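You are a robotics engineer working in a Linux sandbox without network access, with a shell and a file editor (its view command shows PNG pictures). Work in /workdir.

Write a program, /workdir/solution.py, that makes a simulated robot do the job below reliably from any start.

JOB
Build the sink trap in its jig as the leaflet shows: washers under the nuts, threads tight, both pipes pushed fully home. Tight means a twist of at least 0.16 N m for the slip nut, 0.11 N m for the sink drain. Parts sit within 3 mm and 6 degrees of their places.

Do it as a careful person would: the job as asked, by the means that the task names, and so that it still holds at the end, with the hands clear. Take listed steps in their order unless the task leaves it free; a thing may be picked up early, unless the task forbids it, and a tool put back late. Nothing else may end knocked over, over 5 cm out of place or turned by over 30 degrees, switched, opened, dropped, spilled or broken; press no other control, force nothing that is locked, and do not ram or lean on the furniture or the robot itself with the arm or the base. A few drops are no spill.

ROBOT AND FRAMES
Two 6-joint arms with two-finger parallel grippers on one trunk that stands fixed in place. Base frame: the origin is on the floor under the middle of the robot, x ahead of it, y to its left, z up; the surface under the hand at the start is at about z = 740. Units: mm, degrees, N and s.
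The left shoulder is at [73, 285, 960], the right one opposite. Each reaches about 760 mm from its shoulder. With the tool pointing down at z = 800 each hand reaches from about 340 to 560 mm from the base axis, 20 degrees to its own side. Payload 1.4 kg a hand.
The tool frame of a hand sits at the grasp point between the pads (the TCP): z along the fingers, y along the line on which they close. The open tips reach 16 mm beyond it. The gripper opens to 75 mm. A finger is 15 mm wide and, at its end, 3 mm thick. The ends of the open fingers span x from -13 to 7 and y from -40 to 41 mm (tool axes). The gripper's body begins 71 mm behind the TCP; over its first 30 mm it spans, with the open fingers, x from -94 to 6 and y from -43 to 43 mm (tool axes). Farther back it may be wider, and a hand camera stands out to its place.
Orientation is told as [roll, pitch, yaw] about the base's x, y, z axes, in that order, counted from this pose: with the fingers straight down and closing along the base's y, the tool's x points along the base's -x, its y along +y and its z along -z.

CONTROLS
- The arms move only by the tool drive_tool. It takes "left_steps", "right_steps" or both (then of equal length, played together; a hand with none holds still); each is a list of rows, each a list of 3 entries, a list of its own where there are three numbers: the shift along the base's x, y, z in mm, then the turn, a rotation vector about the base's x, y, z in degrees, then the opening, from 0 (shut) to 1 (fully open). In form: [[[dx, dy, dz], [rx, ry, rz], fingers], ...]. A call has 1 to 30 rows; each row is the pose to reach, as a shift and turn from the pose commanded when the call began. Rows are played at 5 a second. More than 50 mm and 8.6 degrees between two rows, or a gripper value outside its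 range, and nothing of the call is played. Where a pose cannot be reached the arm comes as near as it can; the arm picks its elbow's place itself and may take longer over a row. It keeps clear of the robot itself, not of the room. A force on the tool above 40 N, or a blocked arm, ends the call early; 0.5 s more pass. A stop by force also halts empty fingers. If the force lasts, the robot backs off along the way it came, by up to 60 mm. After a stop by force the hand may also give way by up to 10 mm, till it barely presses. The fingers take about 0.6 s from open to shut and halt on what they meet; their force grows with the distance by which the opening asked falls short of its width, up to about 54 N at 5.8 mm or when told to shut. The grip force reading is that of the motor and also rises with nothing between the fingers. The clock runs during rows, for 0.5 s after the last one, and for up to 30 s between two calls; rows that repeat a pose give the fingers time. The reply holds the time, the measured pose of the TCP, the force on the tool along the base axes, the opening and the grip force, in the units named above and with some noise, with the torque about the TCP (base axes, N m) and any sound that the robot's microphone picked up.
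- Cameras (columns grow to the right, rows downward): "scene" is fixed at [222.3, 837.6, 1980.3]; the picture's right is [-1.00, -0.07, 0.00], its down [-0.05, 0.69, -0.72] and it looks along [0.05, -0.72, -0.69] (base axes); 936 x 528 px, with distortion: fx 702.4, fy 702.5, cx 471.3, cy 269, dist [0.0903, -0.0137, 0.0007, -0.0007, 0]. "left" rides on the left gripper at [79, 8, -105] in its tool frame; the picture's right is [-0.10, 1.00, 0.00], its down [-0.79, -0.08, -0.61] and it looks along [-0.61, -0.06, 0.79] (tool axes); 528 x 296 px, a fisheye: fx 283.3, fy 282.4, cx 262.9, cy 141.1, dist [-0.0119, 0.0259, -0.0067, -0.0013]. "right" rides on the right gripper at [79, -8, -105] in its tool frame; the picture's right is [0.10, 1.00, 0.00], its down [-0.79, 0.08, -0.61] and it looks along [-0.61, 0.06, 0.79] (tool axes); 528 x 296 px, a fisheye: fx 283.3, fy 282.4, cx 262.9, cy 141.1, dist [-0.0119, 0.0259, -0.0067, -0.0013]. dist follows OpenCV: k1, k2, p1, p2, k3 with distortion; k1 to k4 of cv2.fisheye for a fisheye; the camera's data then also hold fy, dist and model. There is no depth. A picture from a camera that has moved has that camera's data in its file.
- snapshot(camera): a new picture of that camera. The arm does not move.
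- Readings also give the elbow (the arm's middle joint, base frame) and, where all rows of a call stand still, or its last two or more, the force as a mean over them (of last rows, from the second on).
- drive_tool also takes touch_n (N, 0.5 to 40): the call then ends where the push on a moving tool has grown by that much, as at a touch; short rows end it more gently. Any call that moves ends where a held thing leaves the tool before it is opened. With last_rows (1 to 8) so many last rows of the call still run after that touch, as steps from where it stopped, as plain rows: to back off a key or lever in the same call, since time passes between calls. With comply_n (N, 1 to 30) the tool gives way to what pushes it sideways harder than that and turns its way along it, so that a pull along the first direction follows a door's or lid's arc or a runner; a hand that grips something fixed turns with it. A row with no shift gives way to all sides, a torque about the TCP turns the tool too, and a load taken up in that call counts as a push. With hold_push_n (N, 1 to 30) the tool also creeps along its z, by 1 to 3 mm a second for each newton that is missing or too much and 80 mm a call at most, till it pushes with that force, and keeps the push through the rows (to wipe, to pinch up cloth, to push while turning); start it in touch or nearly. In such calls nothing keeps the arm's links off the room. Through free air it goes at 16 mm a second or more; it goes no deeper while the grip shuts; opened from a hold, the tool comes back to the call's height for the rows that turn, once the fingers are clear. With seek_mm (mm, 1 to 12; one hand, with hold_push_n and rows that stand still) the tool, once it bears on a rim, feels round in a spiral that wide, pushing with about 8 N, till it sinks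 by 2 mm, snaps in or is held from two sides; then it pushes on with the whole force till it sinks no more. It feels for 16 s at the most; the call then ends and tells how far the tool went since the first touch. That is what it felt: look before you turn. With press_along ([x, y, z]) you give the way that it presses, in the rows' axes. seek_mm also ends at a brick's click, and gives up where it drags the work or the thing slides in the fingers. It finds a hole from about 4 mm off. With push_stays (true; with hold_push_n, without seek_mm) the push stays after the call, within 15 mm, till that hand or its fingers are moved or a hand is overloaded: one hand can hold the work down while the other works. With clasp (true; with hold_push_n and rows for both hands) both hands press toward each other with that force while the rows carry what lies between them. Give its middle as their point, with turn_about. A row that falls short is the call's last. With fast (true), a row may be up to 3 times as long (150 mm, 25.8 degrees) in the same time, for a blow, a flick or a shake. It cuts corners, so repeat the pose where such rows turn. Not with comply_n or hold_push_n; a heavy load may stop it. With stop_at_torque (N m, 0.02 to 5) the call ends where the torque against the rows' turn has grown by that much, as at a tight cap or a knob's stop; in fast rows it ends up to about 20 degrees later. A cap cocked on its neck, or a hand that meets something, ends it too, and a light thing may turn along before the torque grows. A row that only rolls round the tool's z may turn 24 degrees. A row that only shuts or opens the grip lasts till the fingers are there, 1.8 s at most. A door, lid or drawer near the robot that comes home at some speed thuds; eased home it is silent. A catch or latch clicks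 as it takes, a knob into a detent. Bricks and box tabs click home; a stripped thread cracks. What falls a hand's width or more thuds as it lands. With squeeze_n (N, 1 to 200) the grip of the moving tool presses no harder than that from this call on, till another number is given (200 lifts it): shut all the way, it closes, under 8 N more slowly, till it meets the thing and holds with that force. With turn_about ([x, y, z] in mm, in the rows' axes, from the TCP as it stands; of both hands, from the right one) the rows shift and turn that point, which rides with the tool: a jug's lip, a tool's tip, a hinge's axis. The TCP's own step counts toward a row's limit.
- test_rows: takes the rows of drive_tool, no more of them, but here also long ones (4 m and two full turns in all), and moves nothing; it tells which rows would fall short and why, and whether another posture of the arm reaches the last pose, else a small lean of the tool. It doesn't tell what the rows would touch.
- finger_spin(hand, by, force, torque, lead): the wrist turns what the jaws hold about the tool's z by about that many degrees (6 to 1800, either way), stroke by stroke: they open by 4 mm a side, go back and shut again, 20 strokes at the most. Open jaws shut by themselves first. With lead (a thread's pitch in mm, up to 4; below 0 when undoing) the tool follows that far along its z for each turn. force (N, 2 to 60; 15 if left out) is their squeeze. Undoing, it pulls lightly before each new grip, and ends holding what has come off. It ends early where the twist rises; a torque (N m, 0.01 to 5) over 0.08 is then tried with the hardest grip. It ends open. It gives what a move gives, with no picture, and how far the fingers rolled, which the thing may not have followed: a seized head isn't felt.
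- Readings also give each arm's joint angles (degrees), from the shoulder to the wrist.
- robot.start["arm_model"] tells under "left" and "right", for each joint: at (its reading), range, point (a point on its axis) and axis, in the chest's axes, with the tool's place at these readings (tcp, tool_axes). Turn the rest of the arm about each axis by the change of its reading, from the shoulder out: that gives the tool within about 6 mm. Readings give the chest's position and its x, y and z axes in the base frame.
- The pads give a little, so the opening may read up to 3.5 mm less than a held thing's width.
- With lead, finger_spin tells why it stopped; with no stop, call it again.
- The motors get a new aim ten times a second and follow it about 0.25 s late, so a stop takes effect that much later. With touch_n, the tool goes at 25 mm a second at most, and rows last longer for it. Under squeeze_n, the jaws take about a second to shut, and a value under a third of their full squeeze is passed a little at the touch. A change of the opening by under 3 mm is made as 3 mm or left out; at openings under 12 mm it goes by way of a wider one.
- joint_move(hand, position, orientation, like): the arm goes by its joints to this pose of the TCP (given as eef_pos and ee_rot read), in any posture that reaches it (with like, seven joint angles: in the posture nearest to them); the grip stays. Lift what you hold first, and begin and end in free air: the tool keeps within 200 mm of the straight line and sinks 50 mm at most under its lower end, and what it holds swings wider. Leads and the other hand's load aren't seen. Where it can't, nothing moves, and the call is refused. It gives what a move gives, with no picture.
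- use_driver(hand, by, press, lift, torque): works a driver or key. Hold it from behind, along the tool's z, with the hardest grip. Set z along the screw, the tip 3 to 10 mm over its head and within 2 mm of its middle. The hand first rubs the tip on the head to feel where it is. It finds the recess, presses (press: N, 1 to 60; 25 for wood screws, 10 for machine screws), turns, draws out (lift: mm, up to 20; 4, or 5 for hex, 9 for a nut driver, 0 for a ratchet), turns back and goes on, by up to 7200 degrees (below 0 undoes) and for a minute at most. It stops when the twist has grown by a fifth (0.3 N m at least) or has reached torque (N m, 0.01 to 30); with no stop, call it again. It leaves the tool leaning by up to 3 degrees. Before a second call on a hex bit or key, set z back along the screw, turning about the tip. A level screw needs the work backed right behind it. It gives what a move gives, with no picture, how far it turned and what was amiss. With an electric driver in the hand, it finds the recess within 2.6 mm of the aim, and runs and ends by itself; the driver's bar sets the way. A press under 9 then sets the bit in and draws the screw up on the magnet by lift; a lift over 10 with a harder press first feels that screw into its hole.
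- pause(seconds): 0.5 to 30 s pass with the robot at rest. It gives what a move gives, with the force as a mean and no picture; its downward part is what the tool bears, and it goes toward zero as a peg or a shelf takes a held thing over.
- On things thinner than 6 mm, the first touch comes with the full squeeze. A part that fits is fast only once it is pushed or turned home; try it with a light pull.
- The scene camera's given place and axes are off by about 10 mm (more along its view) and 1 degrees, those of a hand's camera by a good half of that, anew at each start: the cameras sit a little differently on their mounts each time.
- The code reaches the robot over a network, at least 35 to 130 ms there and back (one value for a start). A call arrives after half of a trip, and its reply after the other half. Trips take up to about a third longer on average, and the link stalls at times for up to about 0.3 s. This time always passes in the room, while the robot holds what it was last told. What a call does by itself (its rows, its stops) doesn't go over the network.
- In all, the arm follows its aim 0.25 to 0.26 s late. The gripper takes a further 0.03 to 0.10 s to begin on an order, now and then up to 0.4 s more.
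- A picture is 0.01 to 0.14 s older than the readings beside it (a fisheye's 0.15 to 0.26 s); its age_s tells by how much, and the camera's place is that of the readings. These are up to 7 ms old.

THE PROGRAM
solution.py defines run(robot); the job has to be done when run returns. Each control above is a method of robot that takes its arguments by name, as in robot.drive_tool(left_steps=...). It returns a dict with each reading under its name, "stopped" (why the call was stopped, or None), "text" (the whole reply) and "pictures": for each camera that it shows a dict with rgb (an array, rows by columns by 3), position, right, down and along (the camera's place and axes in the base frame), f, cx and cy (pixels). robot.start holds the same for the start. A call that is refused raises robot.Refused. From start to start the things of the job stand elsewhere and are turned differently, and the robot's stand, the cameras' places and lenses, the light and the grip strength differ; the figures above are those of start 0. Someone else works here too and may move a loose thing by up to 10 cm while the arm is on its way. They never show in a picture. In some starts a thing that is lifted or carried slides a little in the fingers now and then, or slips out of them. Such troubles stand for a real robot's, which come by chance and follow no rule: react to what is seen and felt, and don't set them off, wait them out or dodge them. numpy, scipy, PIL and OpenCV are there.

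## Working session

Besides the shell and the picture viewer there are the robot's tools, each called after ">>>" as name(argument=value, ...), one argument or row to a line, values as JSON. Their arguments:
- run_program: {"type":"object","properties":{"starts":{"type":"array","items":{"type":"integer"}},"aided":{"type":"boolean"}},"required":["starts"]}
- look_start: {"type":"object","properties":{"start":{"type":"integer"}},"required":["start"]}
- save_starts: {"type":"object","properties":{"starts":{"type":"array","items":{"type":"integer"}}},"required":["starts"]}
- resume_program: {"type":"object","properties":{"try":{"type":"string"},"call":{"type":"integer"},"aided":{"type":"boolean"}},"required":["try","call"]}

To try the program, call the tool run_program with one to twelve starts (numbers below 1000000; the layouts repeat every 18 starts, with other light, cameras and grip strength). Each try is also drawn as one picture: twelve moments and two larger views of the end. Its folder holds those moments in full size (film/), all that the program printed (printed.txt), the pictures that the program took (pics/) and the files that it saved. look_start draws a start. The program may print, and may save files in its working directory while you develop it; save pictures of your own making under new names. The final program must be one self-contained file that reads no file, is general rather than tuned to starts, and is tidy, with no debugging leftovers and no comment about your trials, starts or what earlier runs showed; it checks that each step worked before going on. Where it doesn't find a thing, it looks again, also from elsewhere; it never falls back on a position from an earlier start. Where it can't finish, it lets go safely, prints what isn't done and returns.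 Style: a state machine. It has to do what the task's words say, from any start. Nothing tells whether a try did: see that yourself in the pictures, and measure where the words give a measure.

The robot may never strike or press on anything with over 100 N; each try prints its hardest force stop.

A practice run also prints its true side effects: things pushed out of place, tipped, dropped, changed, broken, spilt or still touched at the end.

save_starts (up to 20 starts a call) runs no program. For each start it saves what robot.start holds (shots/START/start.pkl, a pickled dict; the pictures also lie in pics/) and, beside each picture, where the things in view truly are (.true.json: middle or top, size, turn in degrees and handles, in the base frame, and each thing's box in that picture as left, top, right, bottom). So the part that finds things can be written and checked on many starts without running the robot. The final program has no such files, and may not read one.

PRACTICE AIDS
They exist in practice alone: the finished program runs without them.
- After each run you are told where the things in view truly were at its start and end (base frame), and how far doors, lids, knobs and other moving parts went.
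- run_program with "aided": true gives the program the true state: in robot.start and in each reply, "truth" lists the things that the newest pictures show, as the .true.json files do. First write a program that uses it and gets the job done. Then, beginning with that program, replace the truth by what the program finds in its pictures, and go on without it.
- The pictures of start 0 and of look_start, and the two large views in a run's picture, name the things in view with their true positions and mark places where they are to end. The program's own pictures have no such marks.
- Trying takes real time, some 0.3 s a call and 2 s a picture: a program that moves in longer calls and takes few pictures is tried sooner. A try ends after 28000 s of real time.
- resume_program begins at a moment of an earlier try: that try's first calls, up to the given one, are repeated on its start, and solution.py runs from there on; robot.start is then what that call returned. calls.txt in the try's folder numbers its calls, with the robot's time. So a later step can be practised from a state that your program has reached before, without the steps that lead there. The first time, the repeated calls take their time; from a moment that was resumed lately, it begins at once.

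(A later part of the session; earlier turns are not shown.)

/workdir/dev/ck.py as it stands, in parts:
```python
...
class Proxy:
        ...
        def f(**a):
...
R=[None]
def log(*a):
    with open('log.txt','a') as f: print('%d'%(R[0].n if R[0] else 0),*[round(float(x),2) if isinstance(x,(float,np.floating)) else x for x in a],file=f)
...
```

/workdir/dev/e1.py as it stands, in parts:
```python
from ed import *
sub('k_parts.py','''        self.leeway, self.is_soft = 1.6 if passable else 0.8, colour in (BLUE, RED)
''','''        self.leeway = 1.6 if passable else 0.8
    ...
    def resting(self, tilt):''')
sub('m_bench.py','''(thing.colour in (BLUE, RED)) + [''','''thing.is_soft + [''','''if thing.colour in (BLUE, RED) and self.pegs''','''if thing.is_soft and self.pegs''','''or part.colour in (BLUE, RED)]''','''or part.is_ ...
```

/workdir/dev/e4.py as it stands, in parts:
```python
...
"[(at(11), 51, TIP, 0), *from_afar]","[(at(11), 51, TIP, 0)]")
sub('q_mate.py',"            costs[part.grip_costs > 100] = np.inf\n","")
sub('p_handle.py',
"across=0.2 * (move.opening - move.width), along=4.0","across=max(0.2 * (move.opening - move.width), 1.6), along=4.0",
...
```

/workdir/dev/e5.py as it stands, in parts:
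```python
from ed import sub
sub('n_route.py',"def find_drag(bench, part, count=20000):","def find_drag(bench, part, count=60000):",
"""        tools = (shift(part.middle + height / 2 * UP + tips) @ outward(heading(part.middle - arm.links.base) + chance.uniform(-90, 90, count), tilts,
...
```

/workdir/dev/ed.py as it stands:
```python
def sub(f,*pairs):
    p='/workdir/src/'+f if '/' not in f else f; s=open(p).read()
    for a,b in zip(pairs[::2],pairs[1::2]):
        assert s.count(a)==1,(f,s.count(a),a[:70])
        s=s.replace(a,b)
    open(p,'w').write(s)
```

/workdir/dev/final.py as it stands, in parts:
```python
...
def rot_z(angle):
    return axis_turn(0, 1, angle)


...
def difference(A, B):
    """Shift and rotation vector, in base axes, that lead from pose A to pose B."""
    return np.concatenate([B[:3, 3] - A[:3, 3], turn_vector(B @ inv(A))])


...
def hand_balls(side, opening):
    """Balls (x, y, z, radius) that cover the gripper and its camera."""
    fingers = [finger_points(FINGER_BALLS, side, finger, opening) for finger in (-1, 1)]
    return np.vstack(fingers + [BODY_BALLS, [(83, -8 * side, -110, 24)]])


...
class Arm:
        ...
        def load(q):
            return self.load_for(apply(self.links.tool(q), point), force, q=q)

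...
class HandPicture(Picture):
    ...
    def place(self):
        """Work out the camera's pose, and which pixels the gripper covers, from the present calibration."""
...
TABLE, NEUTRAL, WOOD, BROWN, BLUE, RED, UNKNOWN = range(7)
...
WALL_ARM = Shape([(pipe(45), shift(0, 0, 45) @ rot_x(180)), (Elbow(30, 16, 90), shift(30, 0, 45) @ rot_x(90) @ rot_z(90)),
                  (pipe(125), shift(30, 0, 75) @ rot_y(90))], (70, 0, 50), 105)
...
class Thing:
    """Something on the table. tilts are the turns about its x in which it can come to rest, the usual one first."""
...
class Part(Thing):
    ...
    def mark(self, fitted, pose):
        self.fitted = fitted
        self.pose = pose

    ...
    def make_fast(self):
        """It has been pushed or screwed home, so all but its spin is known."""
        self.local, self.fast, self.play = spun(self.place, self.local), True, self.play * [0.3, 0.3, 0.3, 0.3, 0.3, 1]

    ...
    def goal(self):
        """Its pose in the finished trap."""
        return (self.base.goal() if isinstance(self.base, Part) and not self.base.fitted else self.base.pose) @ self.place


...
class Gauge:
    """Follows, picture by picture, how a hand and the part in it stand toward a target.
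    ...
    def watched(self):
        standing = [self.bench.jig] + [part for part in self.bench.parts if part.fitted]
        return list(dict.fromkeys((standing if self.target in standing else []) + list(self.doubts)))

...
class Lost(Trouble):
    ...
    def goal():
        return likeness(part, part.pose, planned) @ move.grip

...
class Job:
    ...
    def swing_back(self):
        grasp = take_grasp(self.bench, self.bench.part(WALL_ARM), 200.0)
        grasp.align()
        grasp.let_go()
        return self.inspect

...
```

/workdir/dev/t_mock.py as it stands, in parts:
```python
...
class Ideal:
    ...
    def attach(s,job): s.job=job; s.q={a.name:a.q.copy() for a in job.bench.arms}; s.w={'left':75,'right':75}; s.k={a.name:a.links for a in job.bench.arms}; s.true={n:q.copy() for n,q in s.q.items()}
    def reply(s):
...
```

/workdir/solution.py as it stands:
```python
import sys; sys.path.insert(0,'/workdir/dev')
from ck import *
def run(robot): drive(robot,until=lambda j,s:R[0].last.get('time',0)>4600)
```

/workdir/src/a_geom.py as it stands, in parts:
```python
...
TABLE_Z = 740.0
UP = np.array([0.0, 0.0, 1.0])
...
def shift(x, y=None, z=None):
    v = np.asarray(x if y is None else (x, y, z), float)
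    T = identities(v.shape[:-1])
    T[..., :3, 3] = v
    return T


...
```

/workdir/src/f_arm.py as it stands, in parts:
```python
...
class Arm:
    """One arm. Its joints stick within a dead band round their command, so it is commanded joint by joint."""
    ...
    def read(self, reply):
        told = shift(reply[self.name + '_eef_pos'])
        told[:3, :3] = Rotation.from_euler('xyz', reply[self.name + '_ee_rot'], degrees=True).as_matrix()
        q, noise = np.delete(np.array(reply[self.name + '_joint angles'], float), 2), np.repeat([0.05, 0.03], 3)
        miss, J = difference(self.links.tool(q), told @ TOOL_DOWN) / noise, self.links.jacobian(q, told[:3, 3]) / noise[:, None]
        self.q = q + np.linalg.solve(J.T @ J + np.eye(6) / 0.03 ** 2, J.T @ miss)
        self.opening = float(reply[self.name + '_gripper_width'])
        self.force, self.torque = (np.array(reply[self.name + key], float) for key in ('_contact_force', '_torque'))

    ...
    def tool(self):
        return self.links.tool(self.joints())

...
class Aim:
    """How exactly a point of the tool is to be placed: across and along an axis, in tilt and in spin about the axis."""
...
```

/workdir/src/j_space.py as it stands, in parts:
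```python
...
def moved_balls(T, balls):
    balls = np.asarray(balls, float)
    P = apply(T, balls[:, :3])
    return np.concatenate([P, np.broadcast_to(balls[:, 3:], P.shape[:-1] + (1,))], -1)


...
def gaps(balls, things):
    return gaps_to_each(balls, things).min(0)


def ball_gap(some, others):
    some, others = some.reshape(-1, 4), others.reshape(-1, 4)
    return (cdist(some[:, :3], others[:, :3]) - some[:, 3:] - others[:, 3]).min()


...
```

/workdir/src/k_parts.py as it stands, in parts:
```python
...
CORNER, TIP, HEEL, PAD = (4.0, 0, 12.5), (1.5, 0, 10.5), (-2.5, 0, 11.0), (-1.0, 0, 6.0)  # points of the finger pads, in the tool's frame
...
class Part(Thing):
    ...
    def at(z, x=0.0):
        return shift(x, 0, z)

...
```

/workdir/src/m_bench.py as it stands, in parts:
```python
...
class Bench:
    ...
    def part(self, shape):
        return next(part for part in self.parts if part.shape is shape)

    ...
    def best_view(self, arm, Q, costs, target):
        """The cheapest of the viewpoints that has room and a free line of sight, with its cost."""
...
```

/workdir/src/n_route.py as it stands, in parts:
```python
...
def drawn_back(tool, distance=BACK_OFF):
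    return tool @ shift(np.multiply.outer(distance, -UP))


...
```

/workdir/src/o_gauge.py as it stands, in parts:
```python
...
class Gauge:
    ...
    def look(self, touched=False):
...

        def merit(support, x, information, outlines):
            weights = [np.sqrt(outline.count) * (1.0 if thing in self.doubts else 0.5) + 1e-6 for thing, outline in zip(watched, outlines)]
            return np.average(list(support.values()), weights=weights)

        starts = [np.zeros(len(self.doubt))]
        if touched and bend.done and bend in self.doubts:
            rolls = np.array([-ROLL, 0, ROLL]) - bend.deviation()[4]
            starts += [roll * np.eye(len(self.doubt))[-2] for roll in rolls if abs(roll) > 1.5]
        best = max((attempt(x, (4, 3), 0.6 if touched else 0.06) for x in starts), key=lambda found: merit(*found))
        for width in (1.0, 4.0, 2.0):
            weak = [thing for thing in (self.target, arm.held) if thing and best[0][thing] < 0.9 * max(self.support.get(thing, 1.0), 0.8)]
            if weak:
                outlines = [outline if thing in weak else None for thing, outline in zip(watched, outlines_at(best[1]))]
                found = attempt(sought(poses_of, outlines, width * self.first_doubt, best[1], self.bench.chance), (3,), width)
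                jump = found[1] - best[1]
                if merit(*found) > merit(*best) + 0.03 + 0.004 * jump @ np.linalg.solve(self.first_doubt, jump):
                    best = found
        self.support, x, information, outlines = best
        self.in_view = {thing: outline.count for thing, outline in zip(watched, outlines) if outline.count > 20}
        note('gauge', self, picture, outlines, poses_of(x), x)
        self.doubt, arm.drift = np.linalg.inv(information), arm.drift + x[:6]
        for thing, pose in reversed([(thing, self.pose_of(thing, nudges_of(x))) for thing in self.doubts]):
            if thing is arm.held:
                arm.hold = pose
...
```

```bash
cd /workdir/dev; grep -n -A3 "^def wrap" ../src/a_geom.py; grep -n -A22 "^def search_jig" ../src/*.py | cut -d- -f3- ; grep -ln "wrap(" *.py | head; awk 'length>140' final.py
```

```text
34:def wrap(angle):
35-    return (angle + 180.0) % 360.0 - 180.0
36-
37-
../src/h_calibrate.py:66:def search_jig(picture):
    """Look for the jig round the largest brown patch that lies on the table."""
    kind = colours(picture)
    count, labels, stats, _ = cv2.connectedComponentsWithStats((kind == BROWN).astype(np.uint8))
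    for label in 1 + np.argsort(-stats[1:, cv2.CC_STAT_AREA])[:2]:
        patch = labels == label
        border = (cv2.dilate(patch.astype(np.uint8), np.ones((15, 15), np.uint8)) > 0) & ~patch
        if patch.sum() < 700 or np.mean(kind[border] == TABLE) < 0.25 or np.mean(picture.free[border]) < 0.75:
            continue
        middle = np.median(picture.on_level(np.argwhere(patch)[:, ::-1], TABLE_Z + 25), 0) - 25 * UP
        trials = []
        for yaw in heading(middle) - 90 + np.arange(-72, 73, 9):
            T = inv(picture.pose) @ shift(middle) @ rot_z(yaw)
            outline = Outline(picture, JIG, T, spacing=5)
            if outline.count > 30:
                T = slid(outline, T, 24)[0]
                trials.append((outline.match_at(T, np.zeros((1, 2)))[0], T))
        trials.sort(key=lambda pair: -pair[0])
        return sight_jig(picture, [(T, ((10, 8, 6), (5, 3, 2))) for _, T in trials[:3]])
    return 0.0, None


def calibrate(arms, sightings, jig):
final.py
    backed = [shift(0, 0, up) @ tools @ shift(0, 0, -back) for up, back in ((30, 0), (60, 0), (0, 50), (40, 40), (110, 0), (80, 60), (170, 50))]
    tailpiece = Part('tailpiece', TAILPIECE, CHROME, 0.6, (90, 79, 0), [(at(z), 32, PAD, 0) for z in (12, 30, 55, 72)] + [(at(35), 32, TIP, 40)])
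    by_wall = [(shift(0, side * r, z), 2 * (16 - r), pad, 6 * (pad is TIP)) for side in (-1, 1) for r, z, pad in ((11.8, 11.3, TIP), (12.5, 9.3, CORNER))]
CLUTTER = Thing('whatever may lie on the table', Shape([Box((-2000, -2000, -700), (2000, 2000, 65))], (0, 0, 0), 3000), pose=shift(0, 0, TABLE_Z))
            q = self.best_view(arm, Q, 0.25 * ranges - cdist(Q * [1.5, 1.5, 1.5, 1, 1, 1], np.multiply(used, [1.5, 1.5, 1.5, 1, 1, 1])).min(1), target)[2]
            apart = min(ball_gap(moved_balls(drawn_back(across, backs), hand_balls(taker.side, openings[1])), hand_balls(giver.side, self.widths[g])),
        free = gaps(moved_balls(shift(np.outer((0, 5, 10, 20), UP))[:, None] @ tools, balls), [Thing('itself', part.shape, pose=part.pose)]).min(0)
    on_the_way = Aim(PAD, UP if move.from_above else move.tool[:3, 2], across=max(0.2 * (move.opening - move.width), 1.6), along=4.0, tilt=3.0)
            matches.append([outline.match_at(seen @ place, np.zeros((1, 2)))[0] * (outline.count > 20) for outline, place in zip(outlines, places)])
```

```bash
cd /workdir/dev; python - <<'E'
from ed import sub
sub('a_geom.py','''def wrap(angle):
    return (angle + 180.0) % 360.0 - 180.0


''','')
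sub('h_calibrate.py',"count, labels, stats, _ = cv2.connectedComponentsWithStats((kind == BROWN).astype(np.uint8))","labels, stats = cv2.connectedComponentsWithStats((kind == BROWN).astype(np.uint8))[1:3]")
sub('f_arm.py',"self.force, self.torque = (np.array(reply[self.name + key], float) for key in ('_contact_force', '_torque'))","self.torque = np.array(reply[self.name + '_torque'], float)")
sub('o_gauge.py',"def merit(support, x, information, outlines):\n","def merit(found):\n            support, _, _, outlines = found\n",
 "key=lambda found: merit(*found))","key=merit)","merit(*found) > merit(*best)","merit(found) > merit(best)")
sub('j_space.py',"    backed = [shift(0, 0, up) @ tools @ shift(0, 0, -back) for up, back in ((30, 0), (60, 0), (0, 50), (40, 40), (110, 0), (80, 60), (170, 50))]",
"    retreats = ((30, 0), (60, 0), (0, 50), (40, 40), (110, 0), (80, 60), (170, 50))\n    backed = [shift(0, 0, up) @ tools @ shift(0, 0, -back) for up, back in retreats]")
sub('k_parts.py',"0.6, (90, 79, 0), [(at(z), 32, PAD, 0)","0.6, (90, 79, 0),\n                     [(at(z), 32, PAD, 0)",
"6 * (pad is TIP)) for side in (-1, 1) for r, z","6 * (pad is TIP))\n               for side in (-1, 1) for r, z")
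sub('m_bench.py',"(0, 0, 0), 3000), pose=shift(0, 0, TABLE_Z))","(0, 0, 0), 3000),\n                pose=shift(0, 0, TABLE_Z))",
"            q = self.best_view(arm, Q, 0.25 * ranges - cdist(Q * [1.5, 1.5, 1.5, 1, 1, 1], np.multiply(used, [1.5, 1.5, 1.5, 1, 1, 1])).min(1), target)[2]",
"            novelty = cdist(Q, used, 'euclidean', w=np.repeat([2.25, 1.0], 3)).min(1)\n            q = self.best_view(arm, Q, 0.25 * ranges - novelty, target)[2]")
sub('n_route.py',"""            apart = min(ball_gap(moved_balls(drawn_back(across, backs), hand_balls(taker.side, openings[1])), hand_balls(giver.side, self.widths[g])),
""","""            apart = min(ball_gap(moved_balls(drawn_back(across, backs), hand_balls(taker.side, openings[1])),
                                 hand_balls(giver.side, self.widths[g])),
""",
"        free = gaps(moved_balls(shift(np.outer((0, 5, 10, 20), UP))[:, None] @ tools, balls), [Thing('itself', part.shape, pose=part.pose)]).min(0)",
"        coming = shift(np.outer((0, 5, 10, 20), UP))[:, None] @ tools\n        free = gaps(moved_balls(coming, balls), [Thing('itself', part.shape, pose=part.pose)]).min(0)")
sub('p_handle.py',"    on_the_way = Aim(PAD, UP if move.from_above else move.tool[:3, 2], across=max(0.2 * (move.opening - move.width), 1.6), along=4.0, tilt=3.0)",
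"    way = UP if move.from_above else move.tool[:3, 2]\n    on_the_way = Aim(PAD, way, across=max(0.2 * (move.opening - move.width), 1.6), along=4.0, tilt=3.0)")
sub('q_mate.py',"* (outline.count > 20) for outline, place in zip(outlines, places)])","* (outline.count > 20)\n                            for outline, place in zip(outlines, places)])")
E
cat >> ck.py <<'E'
Arm.force=property(lambda a:np.array(R[0].last[a.name+'_contact_force'],float))
E
cat >> core.py <<'E'
def wrap(angle): return (angle+180.)%360.-180.
E
python -c "
import numpy as np
from scipy.spatial.distance import cdist
Q=np.random.rand(3,6);u=[np.random.rand(6) for _ in range(2)];w=np.repeat([1.5,1],3)
print(np.allclose(cdist(Q,u,'euclidean',w=np.repeat([2.25,1.],3)),cdist(Q*w,np.multiply(u,w))))"
python build.py; timeout 560 python t_mock.py 15 9 2>&1 | cut -c1-150 | tail -40
```

```text
True
unused local edges step
unused local edges eye
unused local distance P
unused local surface step
unused local edges eye
3478 lines; longest 140 ; over 140: 0
570 shove 3.03 0.0 [ 3.  -0.2  0.5 -0.4  2.1 -1.6]
571 shove 0.4 0.0 [ 0.4 -0.  -0.1 -0.5  1.8 -2.5]
592 shove 15.26 0.0 [ -0.1 -15.3   0.3   2.7   0.3   0. ]
593 shove 9.57 0.0 [-0.7 -9.6  1.9  2.8 -0.1  0.6]
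594 shove 3.67 0.0 [-0.6 -3.7 -1.5  2.8 -0.   1.3]
595 shove -1.93 0.0 [-0.4  1.9 -0.9  3.1 -0.4  1.6]
605 shove 10.54 0.0 [10.5  0.8  0.7  0.1  1.4  0. ]
606 shove 6.68 0.0 [ 6.7 -0.5 -0.8 -0.3  1.   1.4]
607 shove 2.17 0.0 [ 2.2  0.4 -0.1 -0.1  1.4  2.3]
608 shove 0.01 0.0 [ 0.   0.4 -0.1 -0.   1.7  2.5]
The trap bend is in place.
The slip washer is in place.
The slip washer is in place.
The slip nut is in place.
The slip nut is in place.
The tailpiece is in place.
The wall arm is in place.
The wall flange is in place.
The gasket is in place.
The sink drain is in place.
The strainer is in place.
The trap is built.
15 sim 1027 cpu 34 548
[2.75 1.5 ] -> [0.  1.5]
[-0.45  1.5 ] -> [-0.45  0.  ]
The trap bend is in place.
The slip washer is in place.
The slip washer is in place.
The slip nut is in place.
The slip nut is in place.
The tailpiece is in place.
The wall arm is in place.
The wall flange is in place.
The gasket is in place.
The sink drain is in place.
The strainer is in place.
The trap is built.
9 sim 1128 cpu 44 587
[2.75 1.5 ] -> [0.  1.5]
[-0.45  1.5 ] -> [-0.45  0.  ]
```

```bash
cd /workdir/dev; cat > t_align.py <<'E'
import sys; sys.argv=['x']
from t_mock import *
job=load('15'); robot=Ideal(); robot.attach(job); R[0]=Proxy(robot); open('log.txt','w')
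b=job.bench
for a in b.arms: a.robot=R[0]
for p in b.parts: p.mark(True,p.goal()); p.done=True
w=b.part(WALL_ARM); w.make_fast(); 
def look2(g,touched=False):
    g.support={t:.9 for t in g.watched()}; g.in_view={t:100 for t in g.support}; w.local=w.place@rot_z(2.5); return g.support
Gauge.look=look2; w.local=w.place@rot_z(2.5)
old=Arm.play
def play(s,c,*a,**k):
    if 'align' in [f.function for f in ins.stack(0)][:2]: print('lead',(c[-1]-s.q).round(1),difference(s.links.tool(s.q),s.links.tool(c[-1])).round(1))
    return old(s,c,*a,**k)
Arm.play=play
job.swing_back(); os.system('grep spin log.txt')
E
python t_align.py; cp ../solution.py dev_solution.py; cp final.py ../solution.py; cd /tmp && python -c "
import importlib.util,time
t=time.time(); s=importlib.util.spec_from_file_location('s','/workdir/solution.py'); m=importlib.util.module_from_spec(s); s.loader.exec_module(m); print(m.run,time.time()-t)"; cd /workdir; mkdir -p bak/src_071; cp src/* bak/src_071/; cp solution.py bak/final_071.py; df -h /workdir | tail -1
```

```text
8 spin 2.5
12 spin 2.5
14 spin 2.5
16 spin 2.5
18 spin 2.5
20 spin 2.5
22 spin 2.5
24 spin 2.5
lead [-0.1  0.1 -0.2  0.   0.6  1.1] [ 1.  -2.2  0.4 -0.1 -0.  -1.4]
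lead [-0.3  0.1 -0.2  0.   1.1  1.9] [ 1.3 -4.5  0.4 -0.3 -0.  -2.4]
lead [-0.4  0.1 -0.2  0.   1.3  2.6] [ 1.5 -6.2  0.4 -0.4  0.1 -3.3]
lead [-0.5  0.1 -0.2  0.   1.6  3.4] [ 1.6 -7.8  0.3 -0.4  0.1 -4.2]
lead [-0.6  0.1 -0.2  0.   1.9  4.1] [ 1.6 -9.3  0.4 -0.4  0.1 -5.1]
lead [-0.7  0.1 -0.2  0.   2.2  4.9] [  1.5 -10.5   0.4  -0.4   0.1  -6. ]
lead [-0.8  0.1 -0.2  0.   2.5  5.6] [  1.4 -11.6   0.5  -0.3   0.   -7. ]
<function run at 0x7f03993232e0> 0.383831262588501
/dev/vda        252G   12G   70G  14% /
```

>>> run_program(
  starts=[108,109,110,111,112,113,114,115,116,117,118,119],
  aided=false,
)

```text
start 108: the program ran to its end; ended at 2689 s after 1474 calls; force stops 0; side effects: none; picture: runs/071_start108/film.png
truly, at the start (base frame, mm): trap bend middle [417.0, -285.0, 760.0], turned -140.0 degrees; slip washer middle [204.0, -555.0, 767.0], turned -137.0 degrees; slip washer middle [153.0, -603.0, 767.0], turned -137.0 degrees; wall flange middle [635.0, -175.0, 748.0], turned -111.0 degrees; tailpiece gasket middle [102.0, -651.0, 767.0], turned -137.0 degrees; drain strainer middle [144.0, -486.0, 757.0], turned 79.0 degrees; slip nut middle [355.0, -113.0, 750.0], turned 49.0 degrees; slip nut middle [630.0, -320.0, 750.0], turned 127.0 degrees; chrome tailpiece middle [344.0, -588.0, 756.0], turned 3.0 degrees; wall arm middle [-11.0, -764.0, 756.0], turned -47.0 degrees; sink drain middle [493.0, -31.0, 759.0], turned 52.0 degrees; peg board middle [174.0, -632.0, 757.0], turned -137.0 degrees
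truly, at the end (base frame, mm): trap bend middle [343.0, -450.0, 817.0], turned -135.0 degrees; wall flange middle [230.0, -567.0, 906.0], turned -46.0 degrees; drain strainer middle [373.0, -425.0, 971.0], turned -94.0 degrees; slip nut middle [315.0, -479.0, 861.0], turned 158.0 degrees; slip nut middle [372.0, -423.0, 882.0], turned -72.0 degrees; chrome tailpiece middle [372.0, -423.0, 897.0], turned 101.0 degrees; wall arm middle [267.0, -529.0, 878.0], turned -134.0 degrees; sink drain middle [372.0, -424.0, 947.0], turned -33.0 degrees; peg board middle [174.0, -632.0, 757.0], turned -137.0 degrees; trap leaflet middle [584.0, -668.0, 873.0], turned -126.0 degrees
The trap bend is in place.
The slip washer is in place.
The slip washer is in place.
Trouble: the hand was stopped while turning the slip nut.
The slip nut is in place.
The slip nut is in place.
The tailpiece is in place.
The wall arm is in place.
The wall flange is in place.
The gasket is in place.
The sink drain is in place.
The strainer is in place.
The wall flange is in place.
The trap is built.

start 109: the program ran to its end; ended at 2960 s after 1696 calls; force stops 0; side effects: none; picture: runs/071_start109/film.png
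truly, at the start (base frame, mm): trap bend middle [517.0, 174.0, 760.0], turned -90.0 degrees; slip washer middle [471.0, -193.0, 767.0], turned -85.0 degrees; slip washer middle [476.0, -263.0, 767.0], turned -85.0 degrees; wall flange middle [489.0, 330.0, 748.0], turned -113.0 degrees; tailpiece gasket middle [482.0, -333.0, 767.0], turned -85.0 degrees; drain strainer middle [394.0, -252.0, 757.0], turned 10.0 degrees; slip nut middle [295.0, 123.0, 750.0], turned -59.0 degrees; slip nut middle [644.0, 113.0, 750.0], turned 88.0 degrees; chrome tailpiece middle [661.0, -154.0, 756.0], turned -165.0 degrees; wall arm middle [592.0, -501.0, 756.0], turned -23.0 degrees; sink drain middle [331.0, 347.0, 759.0], turned -101.0 degrees; peg board middle [512.0, -265.0, 757.0], turned -85.0 degrees
truly, at the end (base frame, mm): trap bend middle [510.0, -25.0, 817.0], turned -90.0 degrees; wall flange middle [510.0, -185.0, 907.0], turned 180.0 degrees; drain strainer middle [510.0, 13.0, 971.0], turned 35.0 degrees; slip nut middle [510.0, -66.0, 861.0], turned 102.0 degrees; slip nut middle [511.0, 14.0, 881.0], turned -93.0 degrees; chrome tailpiece middle [511.0, 14.0, 897.0], turned -83.0 degrees; wall arm middle [510.0, -135.0, 879.0], turned -90.0 degrees; sink drain middle [511.0, 14.0, 947.0], turned 174.0 degrees; peg board middle [511.0, -265.0, 757.0], turned -86.0 degrees
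The trap bend is in place.
The slip washer is in place.
The slip washer is in place.
The slip nut is in place.
The slip nut is in place.
The tailpiece is in place.
The wall arm is in place.
The wall flange is in place.
Trouble: the hand was stopped while lifting the gasket.
Trouble: the gasket is not where it should be.
Trouble: the fingers did not close on the gasket.
The gasket is in place.
The sink drain is in place.
The strainer is in place.
The wall flange is in place.
The trap is built.

start 110: the program ran to its end; ended at 2950 s after 1612 calls; force stops 0; side effects: none; picture: runs/071_start110/film.png
truly, at the start (base frame, mm): trap bend middle [585.0, 273.0, 760.0], turned -93.0 degrees; slip washer middle [383.0, -86.0, 767.0], turned -103.0 degrees; slip washer middle [367.0, -154.0, 767.0], turned -103.0 degrees; wall flange middle [596.0, 476.0, 748.0], turned -172.0 degrees; tailpiece gasket middle [351.0, -222.0, 767.0], turned -103.0 degrees; drain strainer middle [622.0, 54.0, 757.0], turned 138.0 degrees; slip nut middle [485.0, 388.0, 750.0], turned -85.0 degrees; slip nut middle [417.0, 575.0, 750.0], turned -92.0 degrees; chrome tailpiece middle [421.0, -256.0, 770.0], turned 168.0 degrees; wall arm middle [493.0, -395.0, 756.0], turned -5.0 degrees; sink drain middle [724.0, 393.0, 759.0], turned 127.0 degrees; peg board middle [400.0, -167.0, 757.0], turned -103.0 degrees
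truly, at the end (base frame, mm): trap bend middle [510.0, 75.0, 817.0], turned -90.0 degrees; wall flange middle [509.0, -86.0, 907.0], turned -1.0 degrees; drain strainer middle [510.0, 114.0, 971.0], turned 168.0 degrees; slip nut middle [510.0, 34.0, 861.0], turned 91.0 degrees; slip nut middle [510.0, 114.0, 881.0], turned 31.0 degrees; chrome tailpiece middle [510.0, 114.0, 897.0], turned -173.0 degrees; wall arm middle [510.0, -35.0, 879.0], turned -90.0 degrees; sink drain middle [510.0, 114.0, 947.0], turned 79.0 degrees; peg board middle [400.0, -167.0, 757.0], turned -103.0 degrees
The trap bend is in place.
The slip washer is in place.
The slip washer is in place.
The slip nut is in place.
The slip nut is in place.
The tailpiece is in place.
The wall arm is in place.
Trouble: the wall flange is not where it should be.
The wall flange is in place.
The gasket is in place.
The sink drain is in place.
The strainer is in place.
The wall flange is in place.
The trap is built.

start 111: the program ran to its end; ended at 2464 s after 1343 calls; force stops 0; side effects: none; picture: runs/071_start111/film.png
truly, at the start (base frame, mm): trap bend middle [462.0, 214.0, 760.0], turned -86.0 degrees; slip washer middle [400.0, -109.0, 767.0], turned -110.0 degrees; slip washer middle [375.0, -175.0, 767.0], turned -110.0 degrees; wall flange middle [515.0, 473.0, 748.0], turned 51.0 degrees; tailpiece gasket middle [351.0, -241.0, 767.0], turned -110.0 degrees; slip nut middle [326.0, 272.0, 750.0], turned 149.0 degrees; slip nut middle [370.0, 443.0, 750.0], turned 153.0 degrees; chrome tailpiece middle [613.0, -283.0, 756.0], turned 68.0 degrees; wall arm middle [467.0, -449.0, 756.0], turned -23.0 degrees; sink drain middle [591.0, 356.0, 759.0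], turned -114.0 degrees; peg board middle [407.0, -192.0, 757.0], turned -110.0 degrees
truly, at the end (base frame, mm): trap bend middle [510.0, 25.0, 817.0], turned -90.0 degrees; wall flange middle [507.0, -133.0, 909.0], turned 1.0 degrees; drain strainer middle [507.0, 66.0, 970.0], turned -39.0 degrees; slip nut middle [509.0, -15.0, 861.0], turned -24.0 degrees; slip nut middle [509.0, 65.0, 881.0], turned -68.0 degrees; chrome tailpiece middle [508.0, 65.0, 896.0], turned 106.0 degrees; wall arm middle [508.0, -84.0, 880.0], turned -90.0 degrees; sink drain middle [508.0, 66.0, 947.0], turned -162.0 degrees; peg board middle [406.0, -192.0, 757.0], turned -110.0 degrees
The trap bend is in place.
The slip washer is in place.
The slip washer is in place.
The slip nut is in place.
The slip nut is in place.
The tailpiece is in place.
Trouble: the wall arm does not go home.
The wall arm is in place.
The wall flange is in place.
The gasket is in place.
The sink drain is in place.
The strainer is in place.
The trap is built.

start 112: the program ran to its end; ended at 3149 s after 1726 calls; force stops 0; side effects: none; picture: runs/071_start112/film.png
truly, at the start (base frame, mm): trap bend middle [439.0, 243.0, 760.0], turned -82.0 degrees; slip washer middle [448.0, -98.0, 767.0], turned -98.0 degrees; slip washer middle [438.0, -167.0, 767.0], turned -98.0 degrees; wall flange middle [410.0, 603.0, 748.0], turned 153.0 degrees; tailpiece gasket middle [428.0, -236.0, 767.0], turned -98.0 degrees; drain strainer middle [606.0, -209.0, 757.0], turned 178.0 degrees; slip nut middle [515.0, 454.0, 750.0], turned -87.0 degrees; slip nut middle [533.0, 554.0, 750.0], turned 168.0 degrees; chrome tailpiece middle [640.0, 131.0, 756.0], turned 165.0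 degrees; wall arm middle [462.0, -400.0, 756.0], turned 20.0 degrees; sink drain middle [606.0, 433.0, 759.0], turned -42.0 degrees; peg board middle [472.0, -177.0, 757.0], turned -98.0 degrees
truly, at the end (base frame, mm): trap bend middle [510.0, 75.0, 817.0], turned -90.0 degrees; wall flange middle [510.0, -88.0, 905.0], turned 3.0 degrees; drain strainer middle [509.0, 111.0, 971.0], turned 175.0 degrees; slip nut middle [510.0, 34.0, 860.0], turned 81.0 degrees; slip nut middle [510.0, 113.0, 882.0], turned -55.0 degrees; chrome tailpiece middle [510.0, 113.0, 897.0], turned 59.0 degrees; wall arm middle [510.0, -36.0, 877.0], turned -90.0 degrees; sink drain middle [509.0, 112.0, 948.0], turned -80.0 degrees; peg board middle [472.0, -177.0, 757.0], turned -98.0 degrees
The trap bend is in place.
The slip washer is in place.
The slip washer is in place.
The slip nut is in place.
The slip nut is in place.
Trouble: the left arm was stopped on its way.
The tailpiece is in place.
Trouble: the wall arm does not go home.
The wall arm is in place.
Trouble: the wall flange sticks on its way in.
The wall flange is in place.
The gasket is in place.
The sink drain is in place.
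The strainer is in place.
The wall flange is in place.
The trap is built.

start 113: the program ran to its end; ended at 2914 s after 1608 calls; force stops 0; side effects: none; picture: runs/071_start113/film.png
truly, at the start (base frame, mm): trap bend middle [640.0, 215.0, 760.0], turned -91.0 degrees; slip washer middle [440.0, -155.0, 767.0], turned -93.0 degrees; slip washer middle [436.0, -225.0, 767.0], turned -93.0 degrees; wall flange middle [714.0, 398.0, 748.0], turned 102.0 degrees; tailpiece gasket middle [432.0, -295.0, 767.0], turned -93.0 degrees; drain strainer middle [512.0, 24.0, 769.0], turned -24.0 degrees; slip nut middle [503.0, 489.0, 750.0], turned -14.0 degrees; slip nut middle [513.0, 372.0, 750.0], turned 176.0 degrees; chrome tailpiece middle [539.0, -493.0, 756.0], turned 175.0 degrees; wall arm middle [584.0, -411.0, 756.0], turned 0.0 degrees; sink drain middle [391.0, 289.0, 759.0], turned 141.0 degrees; peg board middle [471.0, -232.0, 757.0], turned -93.0 degrees
truly, at the end (base frame, mm): trap bend middle [560.0, 24.0, 817.0], turned -90.0 degrees; wall flange middle [563.0, -137.0, 908.0], turned 1.0 degrees; drain strainer middle [561.0, 65.0, 970.0], turned -18.0 degrees; slip nut middle [561.0, 65.0, 881.0], turned 137.0 degrees; slip nut middle [561.0, -15.0, 861.0], turned -5.0 degrees; chrome tailpiece middle [561.0, 65.0, 896.0], turned -128.0 degrees; wall arm middle [562.0, -85.0, 880.0], turned -89.0 degrees; sink drain middle [561.0, 65.0, 947.0], turned 104.0 degrees; peg board middle [470.0, -232.0, 757.0], turned -93.0 degrees
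The trap bend is in place.
The slip washer is in place.
The slip washer is in place.
The slip nut is in place.
The slip nut is in place.
The tailpiece is in place.
The wall arm is in place.
The wall flange is in place.
The gasket is in place.
Trouble: the fingers did not close on the sink drain.
Trouble: the fingers did not close on the sink drain.
Trouble: the sink drain is not where it should be.
The sink drain is in place.
The strainer is in place.
The trap is built.

start 114: the program ran to its end; ended at 2806 s after 1547 calls; force stops 0; side effects: none; picture: runs/071_start114/film.png
truly, at the start (base frame, mm): trap bend middle [535.0, 215.0, 760.0], turned -101.0 degrees; slip washer middle [456.0, -204.0, 767.0], turned -84.0 degrees; slip washer middle [463.0, -273.0, 767.0], turned -84.0 degrees; wall flange middle [687.0, 375.0, 748.0], turned 91.0 degrees; tailpiece gasket middle [470.0, -343.0, 767.0], turned -84.0 degrees; drain strainer middle [428.0, -112.0, 757.0], turned -35.0 degrees; slip nut middle [403.0, 147.0, 750.0], turned 138.0 degrees; slip nut middle [692.0, 245.0, 750.0], turned -176.0 degrees; chrome tailpiece middle [647.0, -283.0, 756.0], turned 30.0 degrees; wall arm middle [608.0, -491.0, 756.0], turned -21.0 degrees; sink drain middle [536.0, 346.0, 759.0], turned -26.0 degrees; peg board middle [498.0, -275.0, 757.0], turned -84.0 degrees
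truly, at the end (base frame, mm): trap bend middle [510.0, -25.0, 817.0], turned -90.0 degrees; wall flange middle [510.0, -184.0, 911.0], turned 179.0 degrees; drain strainer middle [507.0, 18.0, 970.0], turned -17.0 degrees; slip nut middle [509.0, -64.0, 862.0], turned -56.0 degrees; slip nut middle [509.0, 16.0, 880.0], turned -22.0 degrees; chrome tailpiece middle [508.0, 16.0, 896.0], turned -160.0 degrees; wall arm middle [510.0, -134.0, 882.0], turned -89.0 degrees; sink drain middle [507.0, 17.0, 946.0], turned -79.0 degrees; peg board middle [498.0, -275.0, 757.0], turned -84.0 degrees
The trap bend is in place.
The slip washer is in place.
The slip washer is in place.
The slip nut is in place.
The slip nut is in place.
The tailpiece is in place.
The wall arm is in place.
The wall flange is in place.
The gasket is in place.
The sink drain is in place.
The strainer is in place.
The wall flange is in place.
The trap is built.

start 115: the program ran to its end; ended at 2806 s after 1544 calls; force stops 0; side effects: none; picture: runs/071_start115/film.png
truly, at the start (base frame, mm): trap bend middle [442.0, 244.0, 760.0], turned -107.0 degrees; slip washer middle [464.0, -101.0, 767.0], turned -91.0 degrees; slip washer middle [463.0, -171.0, 767.0], turned -91.0 degrees; wall flange middle [434.0, 539.0, 748.0], turned 73.0 degrees; tailpiece gasket middle [462.0, -241.0, 767.0], turned -91.0 degrees; drain strainer middle [585.0, -36.0, 762.0], turned 41.0 degrees; slip nut middle [418.0, 102.0, 750.0], turned 33.0 degrees; slip nut middle [612.0, 270.0, 750.0], turned 45.0 degrees; chrome tailpiece middle [658.0, -102.0, 756.0], turned 16.0 degrees; wall arm middle [552.0, -378.0, 756.0], turned -7.0 degrees; sink drain middle [703.0,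 486.0, 759.0], turned 118.0 degrees; peg board middle [498.0, -177.0, 757.0], turned -91.0 degrees
truly, at the end (base frame, mm): trap bend middle [510.0, 75.0, 817.0], turned -90.0 degrees; wall flange middle [510.0, -85.0, 909.0], turned 0.0 degrees; drain strainer middle [511.0, 116.0, 970.0], turned 40.0 degrees; slip nut middle [511.0, 35.0, 861.0], turned -170.0 degrees; slip nut middle [511.0, 115.0, 881.0], turned -149.0 degrees; chrome tailpiece middle [511.0, 115.0, 896.0], turned -113.0 degrees; wall arm middle [510.0, -35.0, 880.0], turned -90.0 degrees; sink drain middle [511.0, 115.0, 947.0], turned 67.0 degrees; peg board middle [497.0, -177.0, 757.0], turned -91.0 degrees
The trap bend is in place.
The slip washer is in place.
The slip washer is in place.
The slip nut is in place.
The slip nut is in place.
The tailpiece is in place.
The wall arm is in place.
The wall flange is in place.
The gasket is in place.
Trouble: the hand was stopped while turning the sink drain.
The sink drain is in place.
Trouble: the strainer is not where it should be.
Trouble: the right arm was stopped on its way.
The strainer is in place.
The wall flange is in place.
The trap is built.

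start 116: the program ran to its end; ended at 2549 s after 1390 calls; force stops 0; side effects: none; picture: runs/071_start116/film.png
truly, at the start (base frame, mm): trap bend middle [551.0, 113.0, 760.0], turned -89.0 degrees; slip washer middle [383.0, -226.0, 767.0], turned -62.0 degrees; slip washer middle [416.0, -287.0, 767.0], turned -62.0 degrees; wall flange middle [676.0, 403.0, 748.0], turned 130.0 degrees; tailpiece gasket middle [449.0, -349.0, 767.0], turned -62.0 degrees; drain strainer middle [490.0, -220.0, 771.0], turned 7.0 degrees; slip nut middle [307.0, 158.0, 750.0], turned 122.0 degrees; slip nut middle [519.0, 295.0, 750.0], turned -47.0 degrees; chrome tailpiece middle [394.0, -447.0, 756.0], turned 101.0 degrees; wall arm middle [724.0, -448.0, 756.0], turned -30.0 degrees; sink drain middle [706.0, 239.0, 759.0], turned -55.0 degrees; peg board middle [449.0, -275.0, 757.0], turned -62.0 degrees
truly, at the end (base frame, mm): trap bend middle [560.0, -76.0, 817.0], turned -90.0 degrees; wall flange middle [561.0, -236.0, 908.0], turned 179.0 degrees; drain strainer middle [559.0, -36.0, 971.0], turned 27.0 degrees; slip nut middle [560.0, -116.0, 861.0], turned -89.0 degrees; slip nut middle [560.0, -36.0, 881.0], turned 110.0 degrees; chrome tailpiece middle [560.0, -36.0, 897.0], turned 78.0 degrees; wall arm middle [560.0, -185.0, 879.0], turned -90.0 degrees; sink drain middle [560.0, -36.0, 947.0], turned -84.0 degrees; peg board middle [449.0, -275.0, 757.0], turned -62.0 degrees
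The trap bend is in place.
The slip washer is in place.
The slip washer is in place.
The slip nut is in place.
The slip nut is in place.
The tailpiece is in place.
The wall arm is in place.
The wall flange is in place.
The gasket is in place.
The sink drain is in place.
The strainer is in place.
The wall flange is in place.
The trap is built.

start 117: the program ran to its end; ended at 3251 s after 1630 calls; force stops 0; side effects: none; picture: runs/071_start117/film.png
truly, at the start (base frame, mm): trap bend middle [459.0, -20.0, 760.0], turned -92.0 degrees; slip washer middle [467.0, -390.0, 767.0], turned -99.0 degrees; slip washer middle [457.0, -460.0, 767.0], turned -99.0 degrees; wall flange middle [482.0, 249.0, 748.0], turned 103.0 degrees; tailpiece gasket middle [446.0, -529.0, 767.0], turned -99.0 degrees; drain strainer middle [427.0, -301.0, 757.0], turned 78.0 degrees; slip nut middle [663.0, 40.0, 750.0], turned 142.0 degrees; slip nut middle [582.0, 127.0, 750.0], turned 66.0 degrees; chrome tailpiece middle [452.0, -199.0, 768.0], turned -3.0 degrees; wall arm middle [477.0, -684.0, 756.0], turned -15.0 degrees; sink drain middle [750.0, 72.0, 759.0], turned -91.0 degrees; peg board middle [491.0, -470.0, 757.0], turned -99.0 degrees
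truly, at the end (base frame, mm): trap bend middle [510.0, -225.0, 817.0], turned -90.0 degrees; wall flange middle [511.0, -392.0, 897.0], turned 27.0 degrees; tailpiece gasket middle [510.0, -193.0, 939.0], turned -69.0 degrees; drain strainer middle [427.0, -301.0, 757.0], turned 78.0 degrees; slip nut middle [511.0, -189.0, 884.0], turned -79.0 degrees; slip nut middle [510.0, -268.0, 858.0], turned -162.0 degrees; chrome tailpiece middle [511.0, -190.0, 899.0], turned 153.0 degrees; wall arm middle [510.0, -338.0, 872.0], turned -90.0 degrees; sink drain middle [814.0, 94.0, 759.0], turned -12.0 degrees; peg board middle [491.0, -470.0, 757.0], turned -99.0 degrees
Trouble: the left arm was stopped on its way.
Trouble: the fingers did not close on the sink drain.
The trap bend is in place.
The slip washer is in place.
The slip washer is in place.
The slip nut is in place.
The slip nut is in place.
The tailpiece is in place.
The wall arm is in place.
The wall flange is in place.
The gasket is in place.
Trouble: the sink drain is not where it should be.
Trouble: the sink drain is not where it should be.
Trouble: the sink drain is not where it should be.
Trouble: the sink drain is not where it should be.
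Trouble: the sink drain is not where it should be.
Trouble: the sink drain is not where it should be.
Trouble: the sink drain is not where it should be.
Trouble: the sink drain is not where it should be.
Gave up: the sink drain is not where it should be.
Not done: sink drain, strainer.

start 118: the program ran to its end; ended at 3072 s after 1699 calls; force stops 0; side effects: none; picture: runs/071_start118/film.png
truly, at the start (base frame, mm): trap bend middle [386.0, -90.0, 760.0], turned -87.0 degrees; slip washer middle [482.0, -412.0, 767.0], turned -88.0 degrees; slip washer middle [485.0, -482.0, 767.0], turned -88.0 degrees; wall flange middle [413.0, 211.0, 748.0], turned -86.0 degrees; tailpiece gasket middle [489.0, -552.0, 767.0], turned -88.0 degrees; drain strainer middle [396.0, -471.0, 757.0], turned 126.0 degrees; slip nut middle [513.0, 128.0, 750.0], turned -29.0 degrees; slip nut middle [588.0, 303.0, 750.0], turned 65.0 degrees; chrome tailpiece middle [655.0, -520.0, 756.0], turned 147.0 degrees; wall arm middle [464.0, -682.0, 756.0], turned -17.0 degrees; sink drain middle [673.0, -35.0, 759.0], turned -33.0 degrees; peg board middle [521.0, -485.0, 757.0], turned -88.0 degrees
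truly, at the end (base frame, mm): trap bend middle [510.0, -225.0, 817.0], turned -90.0 degrees; wall flange middle [510.0, -384.0, 910.0], turned 179.0 degrees; drain strainer middle [510.0, -184.0, 970.0], turned 175.0 degrees; slip nut middle [510.0, -265.0, 862.0], turned 113.0 degrees; slip nut middle [510.0, -185.0, 881.0], turned -172.0 degrees; chrome tailpiece middle [511.0, -185.0, 896.0], turned -40.0 degrees; wall arm middle [510.0, -334.0, 881.0], turned -90.0 degrees; sink drain middle [511.0, -184.0, 947.0], turned -60.0 degrees; peg board middle [521.0, -485.0, 757.0], turned -88.0 degrees
The trap bend is in place.
The slip washer is in place.
The slip washer is in place.
The slip nut is in place.
The slip nut is in place.
The tailpiece is in place.
The wall arm is in place.
The wall flange is in place.
Trouble: the gasket did not sit right.
The gasket is in place.
Trouble: the right arm was stopped on its way.
The sink drain is in place.
The strainer is in place.
The trap is built.

start 119: the program ran to its end; ended at 2664 s after 1459 calls; force stops 0; side effects: none; picture: runs/071_start119/film.png
truly, at the start (base frame, mm): trap bend middle [531.0, 85.0, 760.0], turned -101.0 degrees; slip washer middle [371.0, -303.0, 767.0], turned -91.0 degrees; slip washer middle [369.0, -373.0, 767.0], turned -91.0 degrees; wall flange middle [409.0, 251.0, 748.0], turned -153.0 degrees; tailpiece gasket middle [368.0, -443.0, 767.0], turned -91.0 degrees; drain strainer middle [448.0, -424.0, 771.0], turned -55.0 degrees; slip nut middle [347.0, 16.0, 750.0], turned -165.0 degrees; slip nut middle [710.0, 82.0, 750.0], turned 173.0 degrees; chrome tailpiece middle [482.0, -127.0, 768.0], turned -39.0 degrees; wall arm middle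 [504.0, -594.0, 756.0], turned 13.0 degrees; sink drain middle [541.0, 382.0, 759.0], turned 150.0 degrees; peg board middle [404.0, -379.0, 757.0], turned -91.0 degrees
truly, at the end (base frame, mm): trap bend middle [510.0, -125.0, 817.0], turned -90.0 degrees; wall flange middle [509.0, -285.0, 907.0], turned 180.0 degrees; drain strainer middle [509.0, -86.0, 971.0], turned -20.0 degrees; slip nut middle [510.0, -166.0, 861.0], turned -9.0 degrees; slip nut middle [510.0, -86.0, 881.0], turned -99.0 degrees; chrome tailpiece middle [510.0, -86.0, 897.0], turned 106.0 degrees; wall arm middle [509.0, -235.0, 879.0], turned -90.0 degrees; sink drain middle [509.0, -86.0, 947.0], turned 108.0 degrees; peg board middle [404.0, -379.0, 757.0], turned -91.0 degrees
The trap bend is in place.
The slip washer is in place.
The slip washer is in place.
The slip nut is in place.
The slip nut is in place.
The tailpiece is in place.
The wall arm is in place.
The wall flange is in place.
The gasket is in place.
The sink drain is in place.
The strainer is in place.
The trap is built.
```

```bash
cd /workdir/runs; ls 071_start117; ls 071_start117/pics | wc -l; head -c 600 071_start117/calls.txt; echo; for s in 108 109 112 115 117 118; do echo == $s; grep -i -n "stop\|reach\|left the\|thud\|crack" 071_start$s/calls.txt | cut -c1-260 | head -8; done
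```

```text
calls.txt
film
film.png
pics
printed.txt
solution.py
996
1 1.1 s joint_move
2 2.2 s joint_move
3 5.2 s drive_tool
4 5.3 s snapshot
5 8.3 s drive_tool
6 8.3 s snapshot
7 11.4 s drive_tool
8 11.4 s snapshot
9 14.4 s drive_tool
10 14.5 s snapshot
11 17.5 s drive_tool
12 17.6 s snapshot
13 20.6 s drive_tool
14 20.6 s snapshot
15 25.8 s drive_tool
16 30.6 s drive_tool
17 30.7 s snapshot
18 33.7 s drive_tool
19 33.8 s snapshot
20 36.8 s drive_tool
21 36.8 s snapshot
22 39.8 s drive_tool
23 39.9 s snapshot
24 42.9 s drive_tool
25 43.0 s snapshot
26 46.0 s drive_tool
27 46.1 s snapshot
28 49.1 s drive_tool
29 49.2 s snapshot
30 52.2 s drive_tool
31 52.2 s s
== 108
== 109
== 112
== 115
== 117
== 118
```

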